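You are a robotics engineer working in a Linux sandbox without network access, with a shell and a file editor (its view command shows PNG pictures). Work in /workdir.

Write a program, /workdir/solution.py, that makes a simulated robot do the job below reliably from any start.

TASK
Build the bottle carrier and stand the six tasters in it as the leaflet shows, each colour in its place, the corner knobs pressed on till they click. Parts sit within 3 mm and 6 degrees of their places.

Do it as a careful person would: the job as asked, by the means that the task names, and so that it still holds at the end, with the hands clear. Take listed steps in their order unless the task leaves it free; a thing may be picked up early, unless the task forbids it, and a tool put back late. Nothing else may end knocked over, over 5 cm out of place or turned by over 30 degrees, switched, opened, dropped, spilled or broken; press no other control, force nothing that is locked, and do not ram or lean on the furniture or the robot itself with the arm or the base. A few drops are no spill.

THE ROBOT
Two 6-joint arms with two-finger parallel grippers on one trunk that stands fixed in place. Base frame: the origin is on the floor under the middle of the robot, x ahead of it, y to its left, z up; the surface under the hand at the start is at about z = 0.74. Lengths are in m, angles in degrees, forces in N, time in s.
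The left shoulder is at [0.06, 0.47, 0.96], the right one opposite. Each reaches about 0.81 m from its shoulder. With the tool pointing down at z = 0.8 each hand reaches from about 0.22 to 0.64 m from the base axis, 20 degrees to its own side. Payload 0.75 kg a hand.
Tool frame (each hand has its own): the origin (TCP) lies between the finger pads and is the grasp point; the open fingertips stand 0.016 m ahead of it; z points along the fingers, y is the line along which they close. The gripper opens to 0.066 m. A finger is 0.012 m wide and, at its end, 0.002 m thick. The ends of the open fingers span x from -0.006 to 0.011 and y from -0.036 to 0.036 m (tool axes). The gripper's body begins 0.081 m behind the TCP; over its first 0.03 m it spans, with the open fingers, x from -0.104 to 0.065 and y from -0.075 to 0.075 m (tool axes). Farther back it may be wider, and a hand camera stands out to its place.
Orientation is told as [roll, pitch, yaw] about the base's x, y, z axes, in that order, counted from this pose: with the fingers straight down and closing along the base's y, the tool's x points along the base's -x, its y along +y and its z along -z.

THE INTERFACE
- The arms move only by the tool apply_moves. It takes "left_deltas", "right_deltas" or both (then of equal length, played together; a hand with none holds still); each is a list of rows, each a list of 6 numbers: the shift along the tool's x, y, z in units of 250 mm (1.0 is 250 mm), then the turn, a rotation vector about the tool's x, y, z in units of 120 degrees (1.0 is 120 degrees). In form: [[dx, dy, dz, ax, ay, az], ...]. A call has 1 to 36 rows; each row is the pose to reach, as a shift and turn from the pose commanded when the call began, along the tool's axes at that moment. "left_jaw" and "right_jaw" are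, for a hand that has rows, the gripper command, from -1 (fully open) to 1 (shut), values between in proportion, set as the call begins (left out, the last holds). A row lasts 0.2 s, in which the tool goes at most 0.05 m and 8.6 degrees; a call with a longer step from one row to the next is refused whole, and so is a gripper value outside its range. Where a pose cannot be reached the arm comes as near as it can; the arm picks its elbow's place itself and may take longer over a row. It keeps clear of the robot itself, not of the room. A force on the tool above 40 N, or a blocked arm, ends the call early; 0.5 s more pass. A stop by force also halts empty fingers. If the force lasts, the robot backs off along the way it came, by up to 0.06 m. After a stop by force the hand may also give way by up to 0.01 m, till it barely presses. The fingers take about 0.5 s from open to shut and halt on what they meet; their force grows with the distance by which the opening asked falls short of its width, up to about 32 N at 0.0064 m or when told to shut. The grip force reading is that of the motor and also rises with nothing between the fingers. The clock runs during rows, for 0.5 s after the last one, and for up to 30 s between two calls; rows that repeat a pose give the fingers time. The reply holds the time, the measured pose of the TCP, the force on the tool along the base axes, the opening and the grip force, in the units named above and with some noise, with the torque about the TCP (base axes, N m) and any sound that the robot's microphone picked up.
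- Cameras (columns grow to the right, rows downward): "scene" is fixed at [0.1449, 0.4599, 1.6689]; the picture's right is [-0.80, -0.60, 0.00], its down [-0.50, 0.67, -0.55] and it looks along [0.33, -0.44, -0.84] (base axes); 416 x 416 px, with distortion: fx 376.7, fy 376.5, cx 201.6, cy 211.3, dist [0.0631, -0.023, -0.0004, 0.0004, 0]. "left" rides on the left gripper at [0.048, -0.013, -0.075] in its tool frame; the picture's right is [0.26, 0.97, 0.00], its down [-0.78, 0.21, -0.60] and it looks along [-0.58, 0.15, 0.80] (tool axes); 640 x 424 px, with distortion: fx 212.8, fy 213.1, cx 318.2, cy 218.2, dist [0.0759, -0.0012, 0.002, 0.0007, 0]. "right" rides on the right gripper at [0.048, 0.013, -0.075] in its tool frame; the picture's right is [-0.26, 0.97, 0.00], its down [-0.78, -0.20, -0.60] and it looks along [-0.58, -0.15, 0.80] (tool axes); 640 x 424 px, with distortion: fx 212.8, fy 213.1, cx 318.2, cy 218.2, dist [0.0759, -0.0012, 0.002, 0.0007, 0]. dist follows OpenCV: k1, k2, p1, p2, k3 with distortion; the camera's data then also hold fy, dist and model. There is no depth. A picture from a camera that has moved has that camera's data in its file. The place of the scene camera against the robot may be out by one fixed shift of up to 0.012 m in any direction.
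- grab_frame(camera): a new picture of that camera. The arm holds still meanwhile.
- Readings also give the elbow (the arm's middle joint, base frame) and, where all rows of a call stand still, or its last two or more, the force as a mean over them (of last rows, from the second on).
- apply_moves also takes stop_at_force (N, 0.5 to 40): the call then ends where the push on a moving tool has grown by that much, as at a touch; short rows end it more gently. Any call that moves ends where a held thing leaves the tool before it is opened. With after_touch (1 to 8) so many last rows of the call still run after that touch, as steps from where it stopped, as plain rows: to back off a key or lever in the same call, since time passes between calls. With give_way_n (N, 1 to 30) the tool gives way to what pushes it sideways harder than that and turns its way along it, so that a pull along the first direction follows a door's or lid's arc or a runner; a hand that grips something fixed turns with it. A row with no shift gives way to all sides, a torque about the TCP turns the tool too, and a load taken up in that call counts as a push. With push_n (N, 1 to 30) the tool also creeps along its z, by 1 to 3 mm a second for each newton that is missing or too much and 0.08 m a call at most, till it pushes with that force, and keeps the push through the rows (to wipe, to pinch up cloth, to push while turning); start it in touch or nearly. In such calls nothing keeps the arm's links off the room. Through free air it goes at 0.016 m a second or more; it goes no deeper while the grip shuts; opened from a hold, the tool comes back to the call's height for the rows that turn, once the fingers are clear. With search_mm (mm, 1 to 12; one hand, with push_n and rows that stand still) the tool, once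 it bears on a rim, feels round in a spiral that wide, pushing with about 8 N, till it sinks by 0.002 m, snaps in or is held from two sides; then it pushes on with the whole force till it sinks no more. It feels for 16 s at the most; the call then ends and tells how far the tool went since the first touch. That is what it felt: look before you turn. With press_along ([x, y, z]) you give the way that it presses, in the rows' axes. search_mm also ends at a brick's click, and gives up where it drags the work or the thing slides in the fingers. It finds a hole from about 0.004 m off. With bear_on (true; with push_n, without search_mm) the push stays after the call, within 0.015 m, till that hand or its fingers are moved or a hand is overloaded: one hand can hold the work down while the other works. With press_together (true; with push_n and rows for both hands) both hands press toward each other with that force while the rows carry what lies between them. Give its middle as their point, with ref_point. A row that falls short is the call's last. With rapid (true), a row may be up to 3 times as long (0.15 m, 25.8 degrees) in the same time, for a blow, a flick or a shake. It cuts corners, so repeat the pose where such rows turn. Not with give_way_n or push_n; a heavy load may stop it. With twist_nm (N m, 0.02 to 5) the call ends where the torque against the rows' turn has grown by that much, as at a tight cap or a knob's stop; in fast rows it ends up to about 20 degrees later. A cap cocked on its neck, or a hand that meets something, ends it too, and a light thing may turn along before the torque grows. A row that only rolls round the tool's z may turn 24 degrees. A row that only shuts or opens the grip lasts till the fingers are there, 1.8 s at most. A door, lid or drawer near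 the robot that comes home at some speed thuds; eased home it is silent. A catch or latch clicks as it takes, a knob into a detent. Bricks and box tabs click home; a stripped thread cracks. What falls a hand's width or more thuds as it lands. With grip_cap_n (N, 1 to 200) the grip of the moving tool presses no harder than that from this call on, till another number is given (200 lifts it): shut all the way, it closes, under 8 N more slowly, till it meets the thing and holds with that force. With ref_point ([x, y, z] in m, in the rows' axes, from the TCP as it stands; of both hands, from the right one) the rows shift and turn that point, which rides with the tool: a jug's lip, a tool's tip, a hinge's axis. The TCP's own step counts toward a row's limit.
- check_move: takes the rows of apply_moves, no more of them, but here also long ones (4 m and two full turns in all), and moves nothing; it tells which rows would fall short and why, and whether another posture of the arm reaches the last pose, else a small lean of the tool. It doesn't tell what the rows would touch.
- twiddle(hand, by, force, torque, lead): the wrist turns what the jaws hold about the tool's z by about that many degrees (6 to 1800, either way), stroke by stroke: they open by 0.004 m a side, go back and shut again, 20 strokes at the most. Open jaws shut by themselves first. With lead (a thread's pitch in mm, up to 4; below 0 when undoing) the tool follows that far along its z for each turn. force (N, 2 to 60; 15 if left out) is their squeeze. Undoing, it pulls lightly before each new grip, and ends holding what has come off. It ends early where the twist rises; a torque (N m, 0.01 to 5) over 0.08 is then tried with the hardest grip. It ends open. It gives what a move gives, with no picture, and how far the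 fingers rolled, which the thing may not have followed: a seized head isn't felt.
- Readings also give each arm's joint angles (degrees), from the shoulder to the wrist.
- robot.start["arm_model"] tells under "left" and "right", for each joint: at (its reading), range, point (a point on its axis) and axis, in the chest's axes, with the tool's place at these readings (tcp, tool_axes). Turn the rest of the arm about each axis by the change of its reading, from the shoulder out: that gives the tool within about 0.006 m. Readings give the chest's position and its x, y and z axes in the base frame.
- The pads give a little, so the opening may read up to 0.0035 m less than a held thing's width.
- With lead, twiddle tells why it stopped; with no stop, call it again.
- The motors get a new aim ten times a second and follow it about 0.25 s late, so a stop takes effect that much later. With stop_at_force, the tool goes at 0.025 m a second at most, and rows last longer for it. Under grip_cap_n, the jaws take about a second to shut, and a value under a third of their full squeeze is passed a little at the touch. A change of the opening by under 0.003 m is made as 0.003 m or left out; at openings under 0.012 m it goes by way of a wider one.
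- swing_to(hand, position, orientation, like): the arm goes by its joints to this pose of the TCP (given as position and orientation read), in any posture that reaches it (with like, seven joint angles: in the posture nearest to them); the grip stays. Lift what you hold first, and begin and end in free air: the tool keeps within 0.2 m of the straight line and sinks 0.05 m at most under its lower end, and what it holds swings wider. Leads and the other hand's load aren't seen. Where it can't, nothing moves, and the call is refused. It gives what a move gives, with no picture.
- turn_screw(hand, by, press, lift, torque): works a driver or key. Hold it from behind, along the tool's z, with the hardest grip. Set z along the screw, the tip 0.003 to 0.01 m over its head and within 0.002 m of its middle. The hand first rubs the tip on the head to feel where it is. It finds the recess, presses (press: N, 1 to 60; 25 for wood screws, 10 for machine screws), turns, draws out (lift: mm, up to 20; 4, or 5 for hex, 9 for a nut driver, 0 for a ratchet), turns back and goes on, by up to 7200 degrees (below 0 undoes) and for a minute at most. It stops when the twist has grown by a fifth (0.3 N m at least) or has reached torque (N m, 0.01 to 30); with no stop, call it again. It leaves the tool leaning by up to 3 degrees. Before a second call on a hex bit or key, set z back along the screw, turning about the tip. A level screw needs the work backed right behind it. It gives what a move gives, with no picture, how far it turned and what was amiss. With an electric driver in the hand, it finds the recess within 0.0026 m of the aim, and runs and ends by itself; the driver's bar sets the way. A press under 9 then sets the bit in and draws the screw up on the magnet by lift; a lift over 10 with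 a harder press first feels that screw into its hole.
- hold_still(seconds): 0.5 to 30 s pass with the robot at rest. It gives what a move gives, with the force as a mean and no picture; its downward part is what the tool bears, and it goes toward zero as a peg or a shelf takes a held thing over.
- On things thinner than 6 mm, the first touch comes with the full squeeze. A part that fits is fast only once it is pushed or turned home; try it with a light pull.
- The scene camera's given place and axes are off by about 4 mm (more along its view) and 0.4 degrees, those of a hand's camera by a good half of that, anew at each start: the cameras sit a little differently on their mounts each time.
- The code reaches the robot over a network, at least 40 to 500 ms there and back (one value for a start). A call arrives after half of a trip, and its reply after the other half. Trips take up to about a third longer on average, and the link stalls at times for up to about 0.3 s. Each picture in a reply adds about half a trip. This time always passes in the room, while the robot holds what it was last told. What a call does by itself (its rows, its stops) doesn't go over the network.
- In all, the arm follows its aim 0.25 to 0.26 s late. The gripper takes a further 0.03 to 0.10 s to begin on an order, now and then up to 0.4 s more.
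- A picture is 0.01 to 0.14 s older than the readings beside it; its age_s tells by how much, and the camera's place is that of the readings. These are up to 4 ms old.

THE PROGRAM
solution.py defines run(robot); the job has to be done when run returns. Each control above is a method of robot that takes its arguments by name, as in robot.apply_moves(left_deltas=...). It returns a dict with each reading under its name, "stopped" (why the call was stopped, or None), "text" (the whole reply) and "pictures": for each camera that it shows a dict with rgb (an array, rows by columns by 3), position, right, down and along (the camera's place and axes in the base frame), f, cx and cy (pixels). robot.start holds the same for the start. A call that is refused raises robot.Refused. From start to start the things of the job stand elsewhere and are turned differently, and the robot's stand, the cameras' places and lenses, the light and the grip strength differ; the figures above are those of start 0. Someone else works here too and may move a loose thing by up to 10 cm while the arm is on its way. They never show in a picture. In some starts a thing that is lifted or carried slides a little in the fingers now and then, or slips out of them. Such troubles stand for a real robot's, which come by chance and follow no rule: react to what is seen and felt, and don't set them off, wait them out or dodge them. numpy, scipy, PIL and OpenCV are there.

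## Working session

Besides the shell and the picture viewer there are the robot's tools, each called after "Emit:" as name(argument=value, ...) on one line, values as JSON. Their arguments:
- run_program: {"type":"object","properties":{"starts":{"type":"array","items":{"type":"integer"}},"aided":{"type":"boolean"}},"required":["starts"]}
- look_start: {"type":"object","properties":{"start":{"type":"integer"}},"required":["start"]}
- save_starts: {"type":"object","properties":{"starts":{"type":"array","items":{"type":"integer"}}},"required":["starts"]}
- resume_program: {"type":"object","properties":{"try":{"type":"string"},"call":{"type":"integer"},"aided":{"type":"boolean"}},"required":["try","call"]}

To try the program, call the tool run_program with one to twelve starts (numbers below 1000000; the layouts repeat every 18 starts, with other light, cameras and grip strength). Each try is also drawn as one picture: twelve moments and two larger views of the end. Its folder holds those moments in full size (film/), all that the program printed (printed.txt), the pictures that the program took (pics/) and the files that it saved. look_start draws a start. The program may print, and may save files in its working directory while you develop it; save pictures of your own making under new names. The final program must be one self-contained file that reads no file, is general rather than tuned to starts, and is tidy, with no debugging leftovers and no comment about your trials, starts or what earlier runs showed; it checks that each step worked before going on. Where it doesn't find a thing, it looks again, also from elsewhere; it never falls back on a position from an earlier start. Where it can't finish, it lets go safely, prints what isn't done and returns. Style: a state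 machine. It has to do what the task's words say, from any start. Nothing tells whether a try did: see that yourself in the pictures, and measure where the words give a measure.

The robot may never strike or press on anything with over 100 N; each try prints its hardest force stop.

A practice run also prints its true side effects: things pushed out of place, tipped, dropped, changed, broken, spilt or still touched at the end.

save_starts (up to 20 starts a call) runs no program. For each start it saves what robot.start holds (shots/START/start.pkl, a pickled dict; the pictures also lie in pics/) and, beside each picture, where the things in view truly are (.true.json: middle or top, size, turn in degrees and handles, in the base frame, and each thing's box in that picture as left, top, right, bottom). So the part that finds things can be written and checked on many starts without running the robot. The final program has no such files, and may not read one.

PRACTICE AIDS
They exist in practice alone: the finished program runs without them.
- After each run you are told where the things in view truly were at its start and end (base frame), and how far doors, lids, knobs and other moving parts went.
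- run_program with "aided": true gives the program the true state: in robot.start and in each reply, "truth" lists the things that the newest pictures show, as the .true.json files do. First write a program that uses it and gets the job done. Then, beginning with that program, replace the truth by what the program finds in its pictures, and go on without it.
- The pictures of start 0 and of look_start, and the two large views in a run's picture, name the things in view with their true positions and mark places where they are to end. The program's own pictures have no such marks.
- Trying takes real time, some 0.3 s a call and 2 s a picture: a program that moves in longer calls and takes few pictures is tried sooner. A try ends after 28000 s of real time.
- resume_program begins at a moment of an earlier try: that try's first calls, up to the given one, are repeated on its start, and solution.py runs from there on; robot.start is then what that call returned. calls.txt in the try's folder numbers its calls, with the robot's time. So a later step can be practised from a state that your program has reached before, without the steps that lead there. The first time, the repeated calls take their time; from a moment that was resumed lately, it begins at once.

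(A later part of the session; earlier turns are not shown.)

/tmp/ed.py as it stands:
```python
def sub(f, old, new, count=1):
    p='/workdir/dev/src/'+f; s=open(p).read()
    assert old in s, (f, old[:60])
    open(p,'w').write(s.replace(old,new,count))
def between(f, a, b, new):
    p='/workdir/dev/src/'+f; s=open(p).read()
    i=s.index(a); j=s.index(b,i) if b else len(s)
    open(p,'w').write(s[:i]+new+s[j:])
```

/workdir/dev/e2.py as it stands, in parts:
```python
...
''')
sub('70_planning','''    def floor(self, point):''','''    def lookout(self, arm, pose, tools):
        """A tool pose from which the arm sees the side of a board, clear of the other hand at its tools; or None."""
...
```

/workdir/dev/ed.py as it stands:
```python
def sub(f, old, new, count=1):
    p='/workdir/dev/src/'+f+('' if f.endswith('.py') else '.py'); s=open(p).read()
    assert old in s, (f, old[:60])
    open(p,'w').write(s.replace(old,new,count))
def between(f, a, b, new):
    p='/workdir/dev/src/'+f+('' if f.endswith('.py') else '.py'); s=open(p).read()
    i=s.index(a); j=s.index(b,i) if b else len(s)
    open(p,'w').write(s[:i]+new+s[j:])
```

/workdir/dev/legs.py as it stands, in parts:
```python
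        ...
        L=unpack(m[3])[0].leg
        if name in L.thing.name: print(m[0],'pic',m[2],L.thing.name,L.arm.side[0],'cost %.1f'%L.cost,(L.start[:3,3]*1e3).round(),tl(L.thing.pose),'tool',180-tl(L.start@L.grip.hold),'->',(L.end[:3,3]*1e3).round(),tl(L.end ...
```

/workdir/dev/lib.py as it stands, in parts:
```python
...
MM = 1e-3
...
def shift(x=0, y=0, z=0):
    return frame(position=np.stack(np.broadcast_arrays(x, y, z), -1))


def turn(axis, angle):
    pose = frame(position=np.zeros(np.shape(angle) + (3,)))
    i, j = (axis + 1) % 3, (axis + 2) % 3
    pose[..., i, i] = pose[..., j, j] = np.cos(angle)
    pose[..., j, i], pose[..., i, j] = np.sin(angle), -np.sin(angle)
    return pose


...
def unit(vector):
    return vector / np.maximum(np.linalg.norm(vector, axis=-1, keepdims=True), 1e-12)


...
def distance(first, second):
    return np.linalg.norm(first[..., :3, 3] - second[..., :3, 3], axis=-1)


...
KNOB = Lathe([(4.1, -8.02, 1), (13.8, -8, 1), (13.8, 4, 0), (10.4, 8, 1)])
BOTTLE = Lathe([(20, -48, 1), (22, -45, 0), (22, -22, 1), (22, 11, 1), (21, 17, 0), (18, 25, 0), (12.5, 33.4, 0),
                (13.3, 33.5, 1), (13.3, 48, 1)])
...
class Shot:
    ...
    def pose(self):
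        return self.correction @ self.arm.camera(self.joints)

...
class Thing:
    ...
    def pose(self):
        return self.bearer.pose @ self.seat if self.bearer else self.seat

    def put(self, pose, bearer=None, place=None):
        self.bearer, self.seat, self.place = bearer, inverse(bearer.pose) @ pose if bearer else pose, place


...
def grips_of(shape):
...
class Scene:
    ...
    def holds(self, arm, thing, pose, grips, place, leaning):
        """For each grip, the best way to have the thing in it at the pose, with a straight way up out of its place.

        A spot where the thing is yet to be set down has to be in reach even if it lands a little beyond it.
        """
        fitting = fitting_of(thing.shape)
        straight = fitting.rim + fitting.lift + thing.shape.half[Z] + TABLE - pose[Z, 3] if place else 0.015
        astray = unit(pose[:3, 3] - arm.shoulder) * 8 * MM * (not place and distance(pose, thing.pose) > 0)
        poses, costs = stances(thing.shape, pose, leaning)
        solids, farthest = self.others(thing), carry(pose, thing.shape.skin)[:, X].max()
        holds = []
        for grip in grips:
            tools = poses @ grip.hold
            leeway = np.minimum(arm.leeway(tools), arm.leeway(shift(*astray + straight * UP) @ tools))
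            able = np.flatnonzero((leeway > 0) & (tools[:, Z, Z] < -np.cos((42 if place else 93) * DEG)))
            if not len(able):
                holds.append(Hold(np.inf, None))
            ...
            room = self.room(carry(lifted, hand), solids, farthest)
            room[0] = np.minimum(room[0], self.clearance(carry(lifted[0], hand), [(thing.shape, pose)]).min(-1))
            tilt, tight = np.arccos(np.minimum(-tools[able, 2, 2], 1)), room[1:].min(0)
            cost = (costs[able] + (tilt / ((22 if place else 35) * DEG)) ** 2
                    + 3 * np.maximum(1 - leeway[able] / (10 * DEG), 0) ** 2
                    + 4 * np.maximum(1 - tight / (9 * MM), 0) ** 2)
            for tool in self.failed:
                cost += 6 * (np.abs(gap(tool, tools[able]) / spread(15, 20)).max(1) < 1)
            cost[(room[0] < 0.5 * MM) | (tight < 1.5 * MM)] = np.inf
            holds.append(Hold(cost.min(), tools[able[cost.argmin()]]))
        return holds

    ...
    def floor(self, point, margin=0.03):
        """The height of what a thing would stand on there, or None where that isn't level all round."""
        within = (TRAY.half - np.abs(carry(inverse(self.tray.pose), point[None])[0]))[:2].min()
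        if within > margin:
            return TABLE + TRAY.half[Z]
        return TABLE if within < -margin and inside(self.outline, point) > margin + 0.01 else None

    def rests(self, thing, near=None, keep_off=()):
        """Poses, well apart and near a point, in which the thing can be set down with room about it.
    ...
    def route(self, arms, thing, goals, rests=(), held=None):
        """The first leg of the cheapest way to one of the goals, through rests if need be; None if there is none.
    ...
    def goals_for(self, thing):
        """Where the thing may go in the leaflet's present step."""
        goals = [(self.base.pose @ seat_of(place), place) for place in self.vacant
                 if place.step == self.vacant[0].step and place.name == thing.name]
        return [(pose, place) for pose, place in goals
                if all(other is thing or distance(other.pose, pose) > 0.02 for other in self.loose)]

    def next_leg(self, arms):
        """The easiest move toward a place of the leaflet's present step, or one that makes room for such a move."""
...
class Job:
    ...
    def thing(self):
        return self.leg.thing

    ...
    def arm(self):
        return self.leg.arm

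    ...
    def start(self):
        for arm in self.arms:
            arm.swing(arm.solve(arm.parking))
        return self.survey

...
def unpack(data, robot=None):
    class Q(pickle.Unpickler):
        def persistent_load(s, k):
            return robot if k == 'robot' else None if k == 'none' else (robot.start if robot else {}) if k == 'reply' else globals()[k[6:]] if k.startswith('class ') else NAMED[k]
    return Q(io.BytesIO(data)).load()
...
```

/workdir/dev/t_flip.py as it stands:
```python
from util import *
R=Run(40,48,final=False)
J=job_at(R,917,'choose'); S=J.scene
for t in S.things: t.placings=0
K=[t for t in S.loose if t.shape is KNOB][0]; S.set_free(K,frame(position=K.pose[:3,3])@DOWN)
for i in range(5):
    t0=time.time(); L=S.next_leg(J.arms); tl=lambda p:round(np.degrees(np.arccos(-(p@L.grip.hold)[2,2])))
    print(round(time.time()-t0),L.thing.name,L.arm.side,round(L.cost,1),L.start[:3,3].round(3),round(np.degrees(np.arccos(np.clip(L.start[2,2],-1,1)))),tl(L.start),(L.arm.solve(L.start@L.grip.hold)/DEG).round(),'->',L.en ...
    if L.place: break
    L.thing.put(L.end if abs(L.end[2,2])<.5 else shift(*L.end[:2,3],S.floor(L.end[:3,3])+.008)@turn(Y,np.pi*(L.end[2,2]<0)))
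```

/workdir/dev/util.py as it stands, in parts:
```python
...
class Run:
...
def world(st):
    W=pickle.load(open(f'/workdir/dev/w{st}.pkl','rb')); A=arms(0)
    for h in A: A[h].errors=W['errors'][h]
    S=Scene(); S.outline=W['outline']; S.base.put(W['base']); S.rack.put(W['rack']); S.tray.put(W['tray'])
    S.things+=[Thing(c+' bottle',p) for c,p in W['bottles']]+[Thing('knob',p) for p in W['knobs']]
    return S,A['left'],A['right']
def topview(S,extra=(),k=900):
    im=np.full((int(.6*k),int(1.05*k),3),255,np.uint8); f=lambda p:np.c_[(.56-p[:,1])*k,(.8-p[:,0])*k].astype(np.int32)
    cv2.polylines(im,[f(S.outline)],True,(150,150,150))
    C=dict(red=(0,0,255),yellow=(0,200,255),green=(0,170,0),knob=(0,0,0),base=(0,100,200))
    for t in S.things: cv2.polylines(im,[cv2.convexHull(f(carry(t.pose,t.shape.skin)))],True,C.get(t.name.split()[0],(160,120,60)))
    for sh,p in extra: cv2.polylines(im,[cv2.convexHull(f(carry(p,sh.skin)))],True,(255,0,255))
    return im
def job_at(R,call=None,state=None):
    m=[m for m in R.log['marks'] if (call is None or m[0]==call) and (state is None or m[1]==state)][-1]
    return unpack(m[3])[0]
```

```bash
cd /workdir/dev; cat > t_tmp.py <<'E'
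from util import *
R=Run(41,66,final=False)
J=job_at(R,710,'choose'); S=J.scene; K=J.thing; G=grips_of(KNOB); T=list(range(-120,121,8))+[*range(124,148,4),*range(-124,-148,-4)]
pr=lambda H:[(t,round(h.cost,1)) for t,h in zip(T,H) if np.isfinite(h.cost)]
print(K.pose[:3,3]*1e3,len(S.failed))
print('here',pr(S.holds(J.left,K,K.pose,G,None,False)))
r=S.rests(K); r=min(r,key=lambda p:distance(p,K.pose)); print(r[:3,3]*1e3,pr(S.holds(J.left,K,r,G,None,False)))
for p,pl in S.goals_for(K): print(pl,pr(S.holds(J.left,K,p,G,pl,False)))
L=S.route(J.arms,K,S.goals_for(K),S.rests(K)); print(L.cost,L.end[:3,3])
S=unpack(open('stuck3.pkl','rb').read())[0]; A=world(3)[1:]
print([(t.name,t.pose[:3,3],t.pose[2,2].round(2)) for t in S.loose]); cv2.imwrite('/workdir/v/a.png',topview(S))
B=[t for t in S.loose if 'yellow' in t.name][0]; G=grips_of(BOTTLE); T=[f'c{t}' for t in range(-56,57,8)]+[f'b{s*t}' for t in range(48,130,9) for s in(-1,1)]
for a in A: print(a.side,pr(S.holds(a,B,B.pose,G,None,False)))
for r in S.rests(B): print(r[:3,3],r[2,2].round(1),pr(S.holds(A[1],B,r,G,None,False)))
E
OMP_NUM_THREADS=1 python t_tmp.py | cut -c1-260 | head -50
```

```text
[401.33 -19.79 748.19] 0
here [(-56, np.float64(5.4))]
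[400. -20. 748.] [(-56, np.float64(5.5)), (-40, np.float64(4.9))]
Place(step=7, name='knob', x=-83.5, y=57, z=68.5, yaw=0) [(-40, np.float64(3.3)), (-32, np.float64(2.1)), (-24, np.float64(1.2)), (-16, np.float64(0.5)), (-8, np.float64(0.1)), (0, np.float64(0.0)), (8, np.float64(0.1)), (16, np.float64(0.5)), (24, np.float64(
Place(step=7, name='knob', x=-83.5, y=-57, z=68.5, yaw=0) [(-40, np.float64(3.3)), (-32, np.float64(2.1)), (-24, np.float64(1.2)), (-16, np.float64(0.5)), (-8, np.float64(0.1)), (0, np.float64(0.0)), (8, np.float64(0.1)), (16, np.float64(0.5)), (24, np.float64
13.456921505723784 [ 0.4  -0.02  0.75]
[('yellow bottle', array([0.72, 0.01, 0.78]), np.float64(0.3))]
left []
right []
[ 0.37 -0.11  0.79] 1.0 [('c-56', np.float64(2.6)), ('c-48', np.float64(1.9)), ('c-40', np.float64(1.3)), ('c-32', np.float64(0.8)), ('c-24', np.float64(0.5)), ('c-16', np.float64(0.2)), ('c-8', np.float64(0.1)), ('c0', np.float64(0.0)), ('c8', np.float64(0.1)
[ 0.31 -0.12  0.79] 1.0 [('c-56', np.float64(2.6)), ('c-48', np.float64(1.9)), ('c-40', np.float64(1.3)), ('c-32', np.float64(0.8)), ('c-24', np.float64(0.5)), ('c-16', np.float64(0.2)), ('c-8', np.float64(0.1)), ('c0', np.float64(0.0)), ('c8', np.float64(0.1)
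[ 0.43 -0.11  0.79] 1.0 [('c-56', np.float64(2.6)), ('c-48', np.float64(1.9)), ('c-40', np.float64(1.3)), ('c-32', np.float64(0.8)), ('c-24', np.float64(0.5)), ('c-16', np.float64(0.2)), ('c-8', np.float64(0.1)), ('c0', np.float64(0.0)), ('c8', np.float64(0.1)
[ 0.4  -0.15  0.79] 1.0 [('c-56', np.float64(2.6)), ('c-48', np.float64(1.9)), ('c-40', np.float64(1.3)), ('c-32', np.float64(0.8)), ('c-24', np.float64(0.5)), ('c-16', np.float64(0.2)), ('c-8', np.float64(0.1)), ('c0', np.float64(0.0)), ('c8', np.float64(0.1)
[ 0.34 -0.17  0.79] 1.0 [('c-56', np.float64(2.6)), ('c-48', np.float64(1.9)), ('c-40', np.float64(1.3)), ('c-32', np.float64(0.8)), ('c-24', np.float64(0.5)), ('c-16', np.float64(0.2)), ('c-8', np.float64(0.1)), ('c0', np.float64(0.0)), ('c8', np.float64(0.1)
[ 0.47 -0.08  0.79] 1.0 [('c-56', np.float64(2.6)), ('c-48', np.float64(1.9)), ('c-40', np.float64(1.3)), ('c-32', np.float64(0.8)), ('c-24', np.float64(0.5)), ('c-16', np.float64(0.2)), ('c-8', np.float64(0.1)), ('c0', np.float64(0.0)), ('c8', np.float64(0.1)
[ 0.46 -0.15  0.79] 1.0 [('c-56', np.float64(2.6)), ('c-48', np.float64(1.9)), ('c-40', np.float64(1.3)), ('c-32', np.float64(0.8)), ('c-24', np.float64(0.5)), ('c-16', np.float64(0.2)), ('c-8', np.float64(0.1)), ('c0', np.float64(0.0)), ('c8', np.float64(0.1)
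[ 0.5  -0.03  0.79] 1.0 [('c-56', np.float64(2.6)), ('c-48', np.float64(1.9)), ('c-40', np.float64(1.3)), ('c-32', np.float64(0.8)), ('c-24', np.float64(0.5)), ('c-16', np.float64(0.2)), ('c16', np.float64(0.2)), ('c24', np.float64(0.5)), ('c32', np.float64(0.
[ 0.29 -0.2   0.79] 1.0 [('c-56', np.float64(2.6)), ('c-48', np.float64(1.9)), ('c-40', np.float64(1.3)), ('c-32', np.float64(0.8)), ('c-24', np.float64(0.5)), ('c-16', np.float64(0.2)), ('c-8', np.float64(0.1)), ('c0', np.float64(0.0)), ('c8', np.float64(0.1)
[0.49 0.03 0.79] 1.0 [('c-56', np.float64(2.6)), ('c-48', np.float64(1.9)), ('c-40', np.float64(1.3)), ('c-32', np.float64(0.8)), ('c-24', np.float64(0.5)), ('c24', np.float64(0.5)), ('c32', np.float64(0.8)), ('c40', np.float64(1.3)), ('c48', np.float64(1.9)),
[ 0.37 -0.21  0.79] 1.0 [('c-56', np.float64(2.6)), ('c-48', np.float64(1.9)), ('c-40', np.float64(1.3)), ('c-32', np.float64(0.8)), ('c-24', np.float64(0.5)), ('c-16', np.float64(0.2)), ('c-8', np.float64(0.1)), ('c0', np.float64(0.0)), ('c8', np.float64(0.1)
[ 0.43 -0.2   0.79] 1.0 [('c-56', np.float64(2.6)), ('c-48', np.float64(1.9)), ('c-40', np.float64(1.3)), ('c-32', np.float64(0.8)), ('c-24', np.float64(0.5)), ('c-16', np.float64(0.2)), ('c-8', np.float64(0.1)), ('c0', np.float64(0.0)), ('c8', np.float64(0.1)
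[ 0.5  -0.12  0.79] 1.0 [('c-56', np.float64(2.6)), ('c-48', np.float64(1.9)), ('c-40', np.float64(1.3)), ('c-32', np.float64(0.8)), ('c-24', np.float64(0.5)), ('c-16', np.float64(0.2)), ('c-8', np.float64(0.1)), ('c0', np.float64(0.0)), ('c8', np.float64(0.1)
[ 0.53 -0.08  0.79] 1.0 [('c-56', np.float64(2.6)), ('c-48', np.float64(1.9)), ('c-40', np.float64(1.3)), ('c-32', np.float64(0.8)), ('c-24', np.float64(0.5)), ('c-16', np.float64(0.2)), ('c8', np.float64(1.7)), ('c16', np.float64(0.2)), ('c24', np.float64(0.5
[0.49 0.09 0.79] 1.0 [('c-56', np.float64(2.6)), ('c-48', np.float64(1.9)), ('c-40', np.float64(1.3)), ('c40', np.float64(1.4)), ('c48', np.float64(2.2)), ('c56', np.float64(3.1))]
[ 0.32 -0.24  0.79] 1.0 [('c-56', np.float64(2.6)), ('c-48', np.float64(1.9)), ('c-40', np.float64(1.3)), ('c-32', np.float64(0.8)), ('c-24', np.float64(0.5)), ('c-16', np.float64(0.2)), ('c-8', np.float64(0.1)), ('c0', np.float64(0.0)), ('c8', np.float64(0.1)
[ 0.37 -0.11  0.76] 0.0 [('c-56', np.float64(3.2)), ('c48', np.float64(7.8)), ('c56', np.float64(2.4)), ('b-48', np.float64(3.3)), ('b48', np.float64(2.7)), ('b-57', np.float64(1.0)), ('b57', np.float64(1.0)), ('b-66', np.float64(0.7)), ('b66', np.float64(0.7)
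[ 0.37 -0.11  0.76] 0.0 [('b-66', np.float64(5.0)), ('b-75', np.float64(1.3)), ('b75', np.float64(7.4)), ('b-84', np.float64(0.0)), ('b84', np.float64(4.1)), ('b-93', np.float64(0.0)), ('b93', np.float64(2.0)), ('b-102', np.float64(0.1)), ('b102', np.float64(1
[ 0.37 -0.11  0.76] 0.0 [('b75', np.float64(1.5)), ('b-84', np.float64(4.5)), ('b84', np.float64(0.0)), ('b-93', np.float64(0.0)), ('b93', np.float64(0.0)), ('b-102', np.float64(0.1)), ('b102', np.float64(0.1)), ('b-111', np.float64(0.4)), ('b111', np.float64(
[ 0.37 -0.11  0.76] 0.0 [('b-66', np.float64(5.8)), ('b66', np.float64(4.9)), ('b-75', np.float64(1.3)), ('b75', np.float64(0.2)), ('b-84', np.float64(0.0)), ('b84', np.float64(0.0)), ('b-93', np.float64(0.0)), ('b93', np.float64(0.0)), ('b-102', np.float64(0.
[ 0.37 -0.11  0.76] 0.0 [('b57', np.float64(5.4)), ('b66', np.float64(1.5)), ('b-75', np.float64(1.3)), ('b75', np.float64(0.2)), ('b-84', np.float64(0.0)), ('b84', np.float64(0.0)), ('b-93', np.float64(0.0)), ('b93', np.float64(0.0)), ('b-102', np.float64(0.1
[ 0.37 -0.11  0.76] 0.0 [('c-56', np.float64(5.0)), ('c48', np.float64(6.1)), ('c56', np.float64(2.9)), ('b-48', np.float64(2.5)), ('b48', np.float64(2.6)), ('b-57', np.float64(3.1)), ('b57', np.float64(3.1)), ('b-66', np.float64(1.6)), ('b66', np.float64(1.3)
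[ 0.37 -0.11  0.76] 0.0 [('c-56', np.float64(0.9)), ('c-48', np.float64(1.4)), ('c32', np.float64(2.7)), ('c40', np.float64(2.0)), ('c48', np.float64(1.4)), ('c56', np.float64(0.9)), ('b-48', np.float64(1.4)), ('b48', np.float64(1.4)), ('b-57', np.float64(0.9)
[ 0.37 -0.11  0.76] 0.0 [('c-56', np.float64(0.9)), ('c-48', np.float64(1.4)), ('c32', np.float64(2.7)), ('c40', np.float64(2.0)), ('c48', np.float64(1.4)), ('c56', np.float64(0.9)), ('b-48', np.float64(1.4)), ('b48', np.float64(1.4)), ('b-57', np.float64(0.9)
[ 0.31 -0.12  0.76] 0.0 [('b75', np.float64(7.1)), ('b-84', np.float64(0.0)), ('b84', np.float64(5.5)), ('b-93', np.float64(0.0)), ('b93', np.float64(3.0)), ('b-102', np.float64(0.1)), ('b102', np.float64(2.8)), ('b-111', np.float64(1.1)), ('b111', np.float64(
[ 0.31 -0.12  0.76] 0.0 [('b75', np.float64(1.8)), ('b-84', np.float64(1.1)), ('b84', np.float64(0.0)), ('b-93', np.float64(0.0)), ('b93', np.float64(0.0)), ('b-102', np.float64(0.1)), ('b102', np.float64(0.1)), ('b-111', np.float64(0.4)), ('b111', np.float64(
[ 0.31 -0.12  0.76] 0.0 [('b75', np.float64(0.6)), ('b-84', np.float64(0.0)), ('b84', np.float64(0.0)), ('b-93', np.float64(0.0)), ('b93', np.float64(0.0)), ('b-102', np.float64(0.1)), ('b102', np.float64(0.1)), ('b-111', np.float64(0.4)), ('b111', np.float64(
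[ 0.31 -0.12  0.76] 0.0 [('b66', np.float64(0.5)), ('b75', np.float64(0.2)), ('b84', np.float64(0.0)), ('b-93', np.float64(0.0)), ('b93', np.float64(0.0)), ('b-102', np.float64(0.1)), ('b102', np.float64(0.1)), ('b-111', np.float64(0.4)), ('b111', np.float64(0
[ 0.31 -0.12  0.76] 0.0 [('c56', np.float64(5.4)), ('b57', np.float64(5.3)), ('b-66', np.float64(4.9)), ('b66', np.float64(3.1)), ('b-75', np.float64(4.5)), ('b75', np.float64(0.2)), ('b-84', np.float64(4.4)), ('b84', np.float64(0.0)), ('b-93', np.float64(1.1)
[ 0.31 -0.12  0.76] 0.0 [('c-56', np.float64(0.9)), ('c-48', np.float64(1.4)), ('c32', np.float64(3.8)), ('c40', np.float64(2.1)), ('c48', np.float64(1.4)), ('c56', np.float64(0.9)), ('b-48', np.float64(1.4)), ('b48', np.float64(1.4)), ('b-57', np.float64(0.9)
[ 0.31 -0.12  0.76] 0.0 [('c-56', np.float64(0.9)), ('c-48', np.float64(1.4)), ('c32', np.float64(2.7)), ('c40', np.float64(2.0)), ('c48', np.float64(1.4)), ('c56', np.float64(0.9)), ('b-48', np.float64(1.4)), ('b48', np.float64(1.4)), ('b-57', np.float64(0.9)
[ 0.43 -0.11  0.76] 0.0 [('b-57', np.float64(6.6)), ('b57', np.float64(4.6)), ('b-66', np.float64(1.6)), ('b66', np.float64(1.3)), ('b-75', np.float64(0.2)), ('b75', np.float64(0.2)), ('b-84', np.float64(0.0)), ('b84', np.float64(0.0)), ('b-93', np.float64(0.0
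[ 0.43 -0.11  0.76] 0.0 [('b-75', np.float64(2.0)), ('b-84', np.float64(0.0)), ('b84', np.float64(5.7)), ('b-93', np.float64(0.0)), ('b93', np.float64(4.5)), ('b-102', np.float64(0.1)), ('b102', np.float64(3.0)), ('b-111', np.float64(0.4)), ('b111', np.float64
[ 0.43 -0.11  0.76] 0.0 [('b-75', np.float64(0.2)), ('b-84', np.float64(0.0)), ('b84', np.float64(0.0)), ('b-93', np.float64(0.0)), ('b93', np.float64(0.0)), ('b-102', np.float64(0.1)), ('b102', np.float64(0.1)), ('b-111', np.float64(0.4)), ('b111', np.float64
[ 0.43 -0.11  0.76] 0.0 [('b66', np.float64(1.6)), ('b75', np.float64(1.3)), ('b-84', np.float64(0.3)), ('b84', np.float64(0.0)), ('b-93', np.float64(0.0)), ('b93', np.float64(0.0)), ('b-102', np.float64(0.1)), ('b102', np.float64(0.1)), ('b-111', np.float64(0
[ 0.43 -0.11  0.76] 0.0 [('c-56', np.float64(5.5)), ('c56', np.float64(2.0)), ('b-48', np.float64(2.5)), ('b48', np.float64(2.3)), ('b-57', np.float64(2.0)), ('b57', np.float64(1.4)), ('b-66', np.float64(0.5)), ('b66', np.float64(0.5)), ('b-75', np.float64(0.2
[ 0.43 -0.11  0.76] 0.0 [('c-56', np.float64(4.3)), ('c-48', np.float64(3.9)), ('c40', np.float64(7.0)), ('c48', np.float64(2.9)), ('c56', np.float64(4.2)), ('b-48', np.float64(3.6)), ('b48', np.float64(4.0)), ('b-57', np.float64(4.0)), ('b57', np.float64(3.7)
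[ 0.43 -0.11  0.76] 0.0 [('c-56', np.float64(0.9)), ('c-48', np.float64(1.4)), ('c32', np.float64(2.7)), ('c40', np.float64(2.0)), ('c48', np.float64(1.4)), ('c56', np.float64(0.9)), ('b-48', np.float64(1.4)), ('b48', np.float64(1.4)), ('b-57', np.float64(0.9)
[ 0.43 -0.11  0.76] 0.0 [('c-56', np.float64(0.9)), ('c-48', np.float64(1.5)), ('c32', np.float64(4.4)), ('c40', np.float64(2.5)), ('c48', np.float64(1.4)), ('c56', np.float64(0.9)), ('b-48', np.float64(1.4)), ('b48', np.float64(1.4)), ('b-57', np.float64(0.9)
[ 0.4  -0.15  0.76] 0.0 [('c-56', np.float64(3.4)), ('c48', np.float64(8.7)), ('c56', np.float64(2.5)), ('b-48', np.float64(3.3)), ('b48', np.float64(2.7)), ('b-57', np.float64(0.9)), ('b57', np.float64(0.9)), ('b-66', np.float64(0.5)), ('b66', np.float64(0.5)
[ 0.4  -0.15  0.76] 0.0 [('b57', np.float64(7.8)), ('b-66', np.float64(0.5)), ('b66', np.float64(6.2)), ('b-75', np.float64(0.2)), ('b75', np.float64(5.1)), ('b-84', np.float64(0.0)), ('b84', np.float64(4.4)), ('b-93', np.float64(0.0)), ('b93', np.float64(2.7)
```

View /workdir/v/a.png

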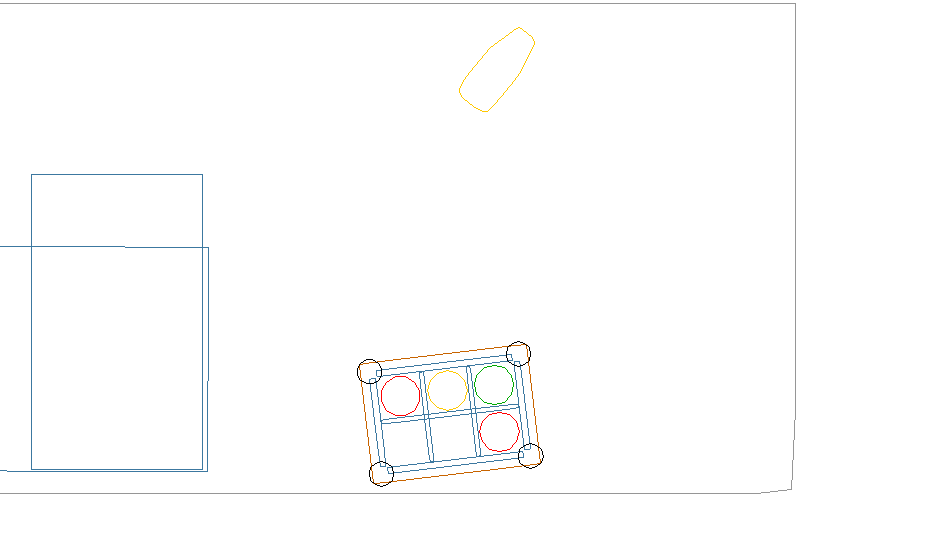

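```bash
cd /workdir/dev; python - <<'E'
from ed import *
sub('70_planning','''        A spot where the thing is yet to be set down has to be in reach even if it lands a little beyond it.''','''        At a spot where the thing is yet to be set down, that has to hold even if it lands a little off.''')
sub('70_planning','''        astray = unit(pose[:3, 3] - arm.shoulder) * 8 * MM * (not place and distance(pose, thing.pose) > 0)
''','''        margin = 4 * MM * (not place and distance(pose, thing.pose) > 0)
        astray = 2 * margin * unit(pose[:3, 3] - arm.shoulder)
''')
sub('70_planning','(tight < 1.5 * MM)]','(tight < 1.5 * MM + margin)]')
E
./build.sh; cat hook.py >> lib.py; cat > t_tmp.py <<'E'
from util import *
R=Run(41,66,final=False)
for call in (613,710,995):
    J=job_at(R,call,'choose'); S=J.scene
    for i in range(6):
        t0=time.time(); L=S.next_leg(J.arms); tl=lambda p:round(np.degrees(np.arccos(np.clip(p[2,2],-1,1))))
        print(call,round(time.time()-t0),L.arm.side[0],'cost %.1f'%L.cost,(L.start[:3,3]*1e3).round(),tl(L.thing.pose),'tool',180-tl(L.start@L.grip.hold),'->',(L.end[:3,3]*1e3).round(),tl(L.end),'tool',180-tl(L.end@L.grip.hold),'PLACE' if L.place else '',flush=True)
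        if L.place: break
        L.thing.put(shift(.002,.001)@(L.end if abs(L.end[2,2])<.5 else shift(*L.end[:2,3],S.floor(L.end[:3,3])+.008)@turn(Y,np.pi*(L.end[2,2]<0))))
E
OMP_NUM_THREADS=1 python t_tmp.py & OMP_NUM_THREADS=1 python t_flip.py | cut -c1-150; wait
```

```text
613 52 r cost 25.3 [646. -35. 748.] 179 tool 48 -> [ 400. -290.  754.] 90 tool 42 
613 51 r cost 17.3 [ 402. -289.  754.] 90 tool 2 -> [ 400. -290.  754.] 90 tool 2 
613 48 r cost 14.8 [ 402. -289.  754.] 90 tool 34 -> [400. -20. 754.] 90 tool 35 
613 46 l cost 9.4 [402. -19. 754.] 90 tool 51 -> [490. 205. 822.] 0 tool 40 PLACE
710 41 l cost 14.2 [401. -20. 748.] 1 tool 56 -> [580. 190. 754.] 30 tool 26 
710 2 l cost 2.7 [582. 191. 748.] 0 tool 8 -> [490. 205. 822.] 0 tool 8 PLACE
995 18 r cost 21.0 [ 643. -137.  758.] 2 tool 32 -> [400. -20. 754.] 30 tool 2 
995 23 l cost 14.4 [402. -19. 748.] 0 tool 56 -> [580. 190. 754.] 30 tool 26 
995 1 l cost 2.7 [582. 191. 748.] 0 tool 8 -> [375. 207. 821.] 0 tool 8 PLACETraceback (most recent call last):
  File "/workdir/dev/t_flip.py", line 7, in <module>
    t0=time.time(); L=S.next_leg(J.arms); tl=lambda p:round(np.degrees(np.arccos(-(p@L.grip.hold)[2,2])))
                      ~~~~~~~~~~^^^^^^^^
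  File "/workdir/dev/lib.py", line 1512, in next_leg
    raise Trouble(f"there is no way to bring a {self.vacant[0].name} to its place")
lib.Trouble: there is no way to bring a knob to its place
```

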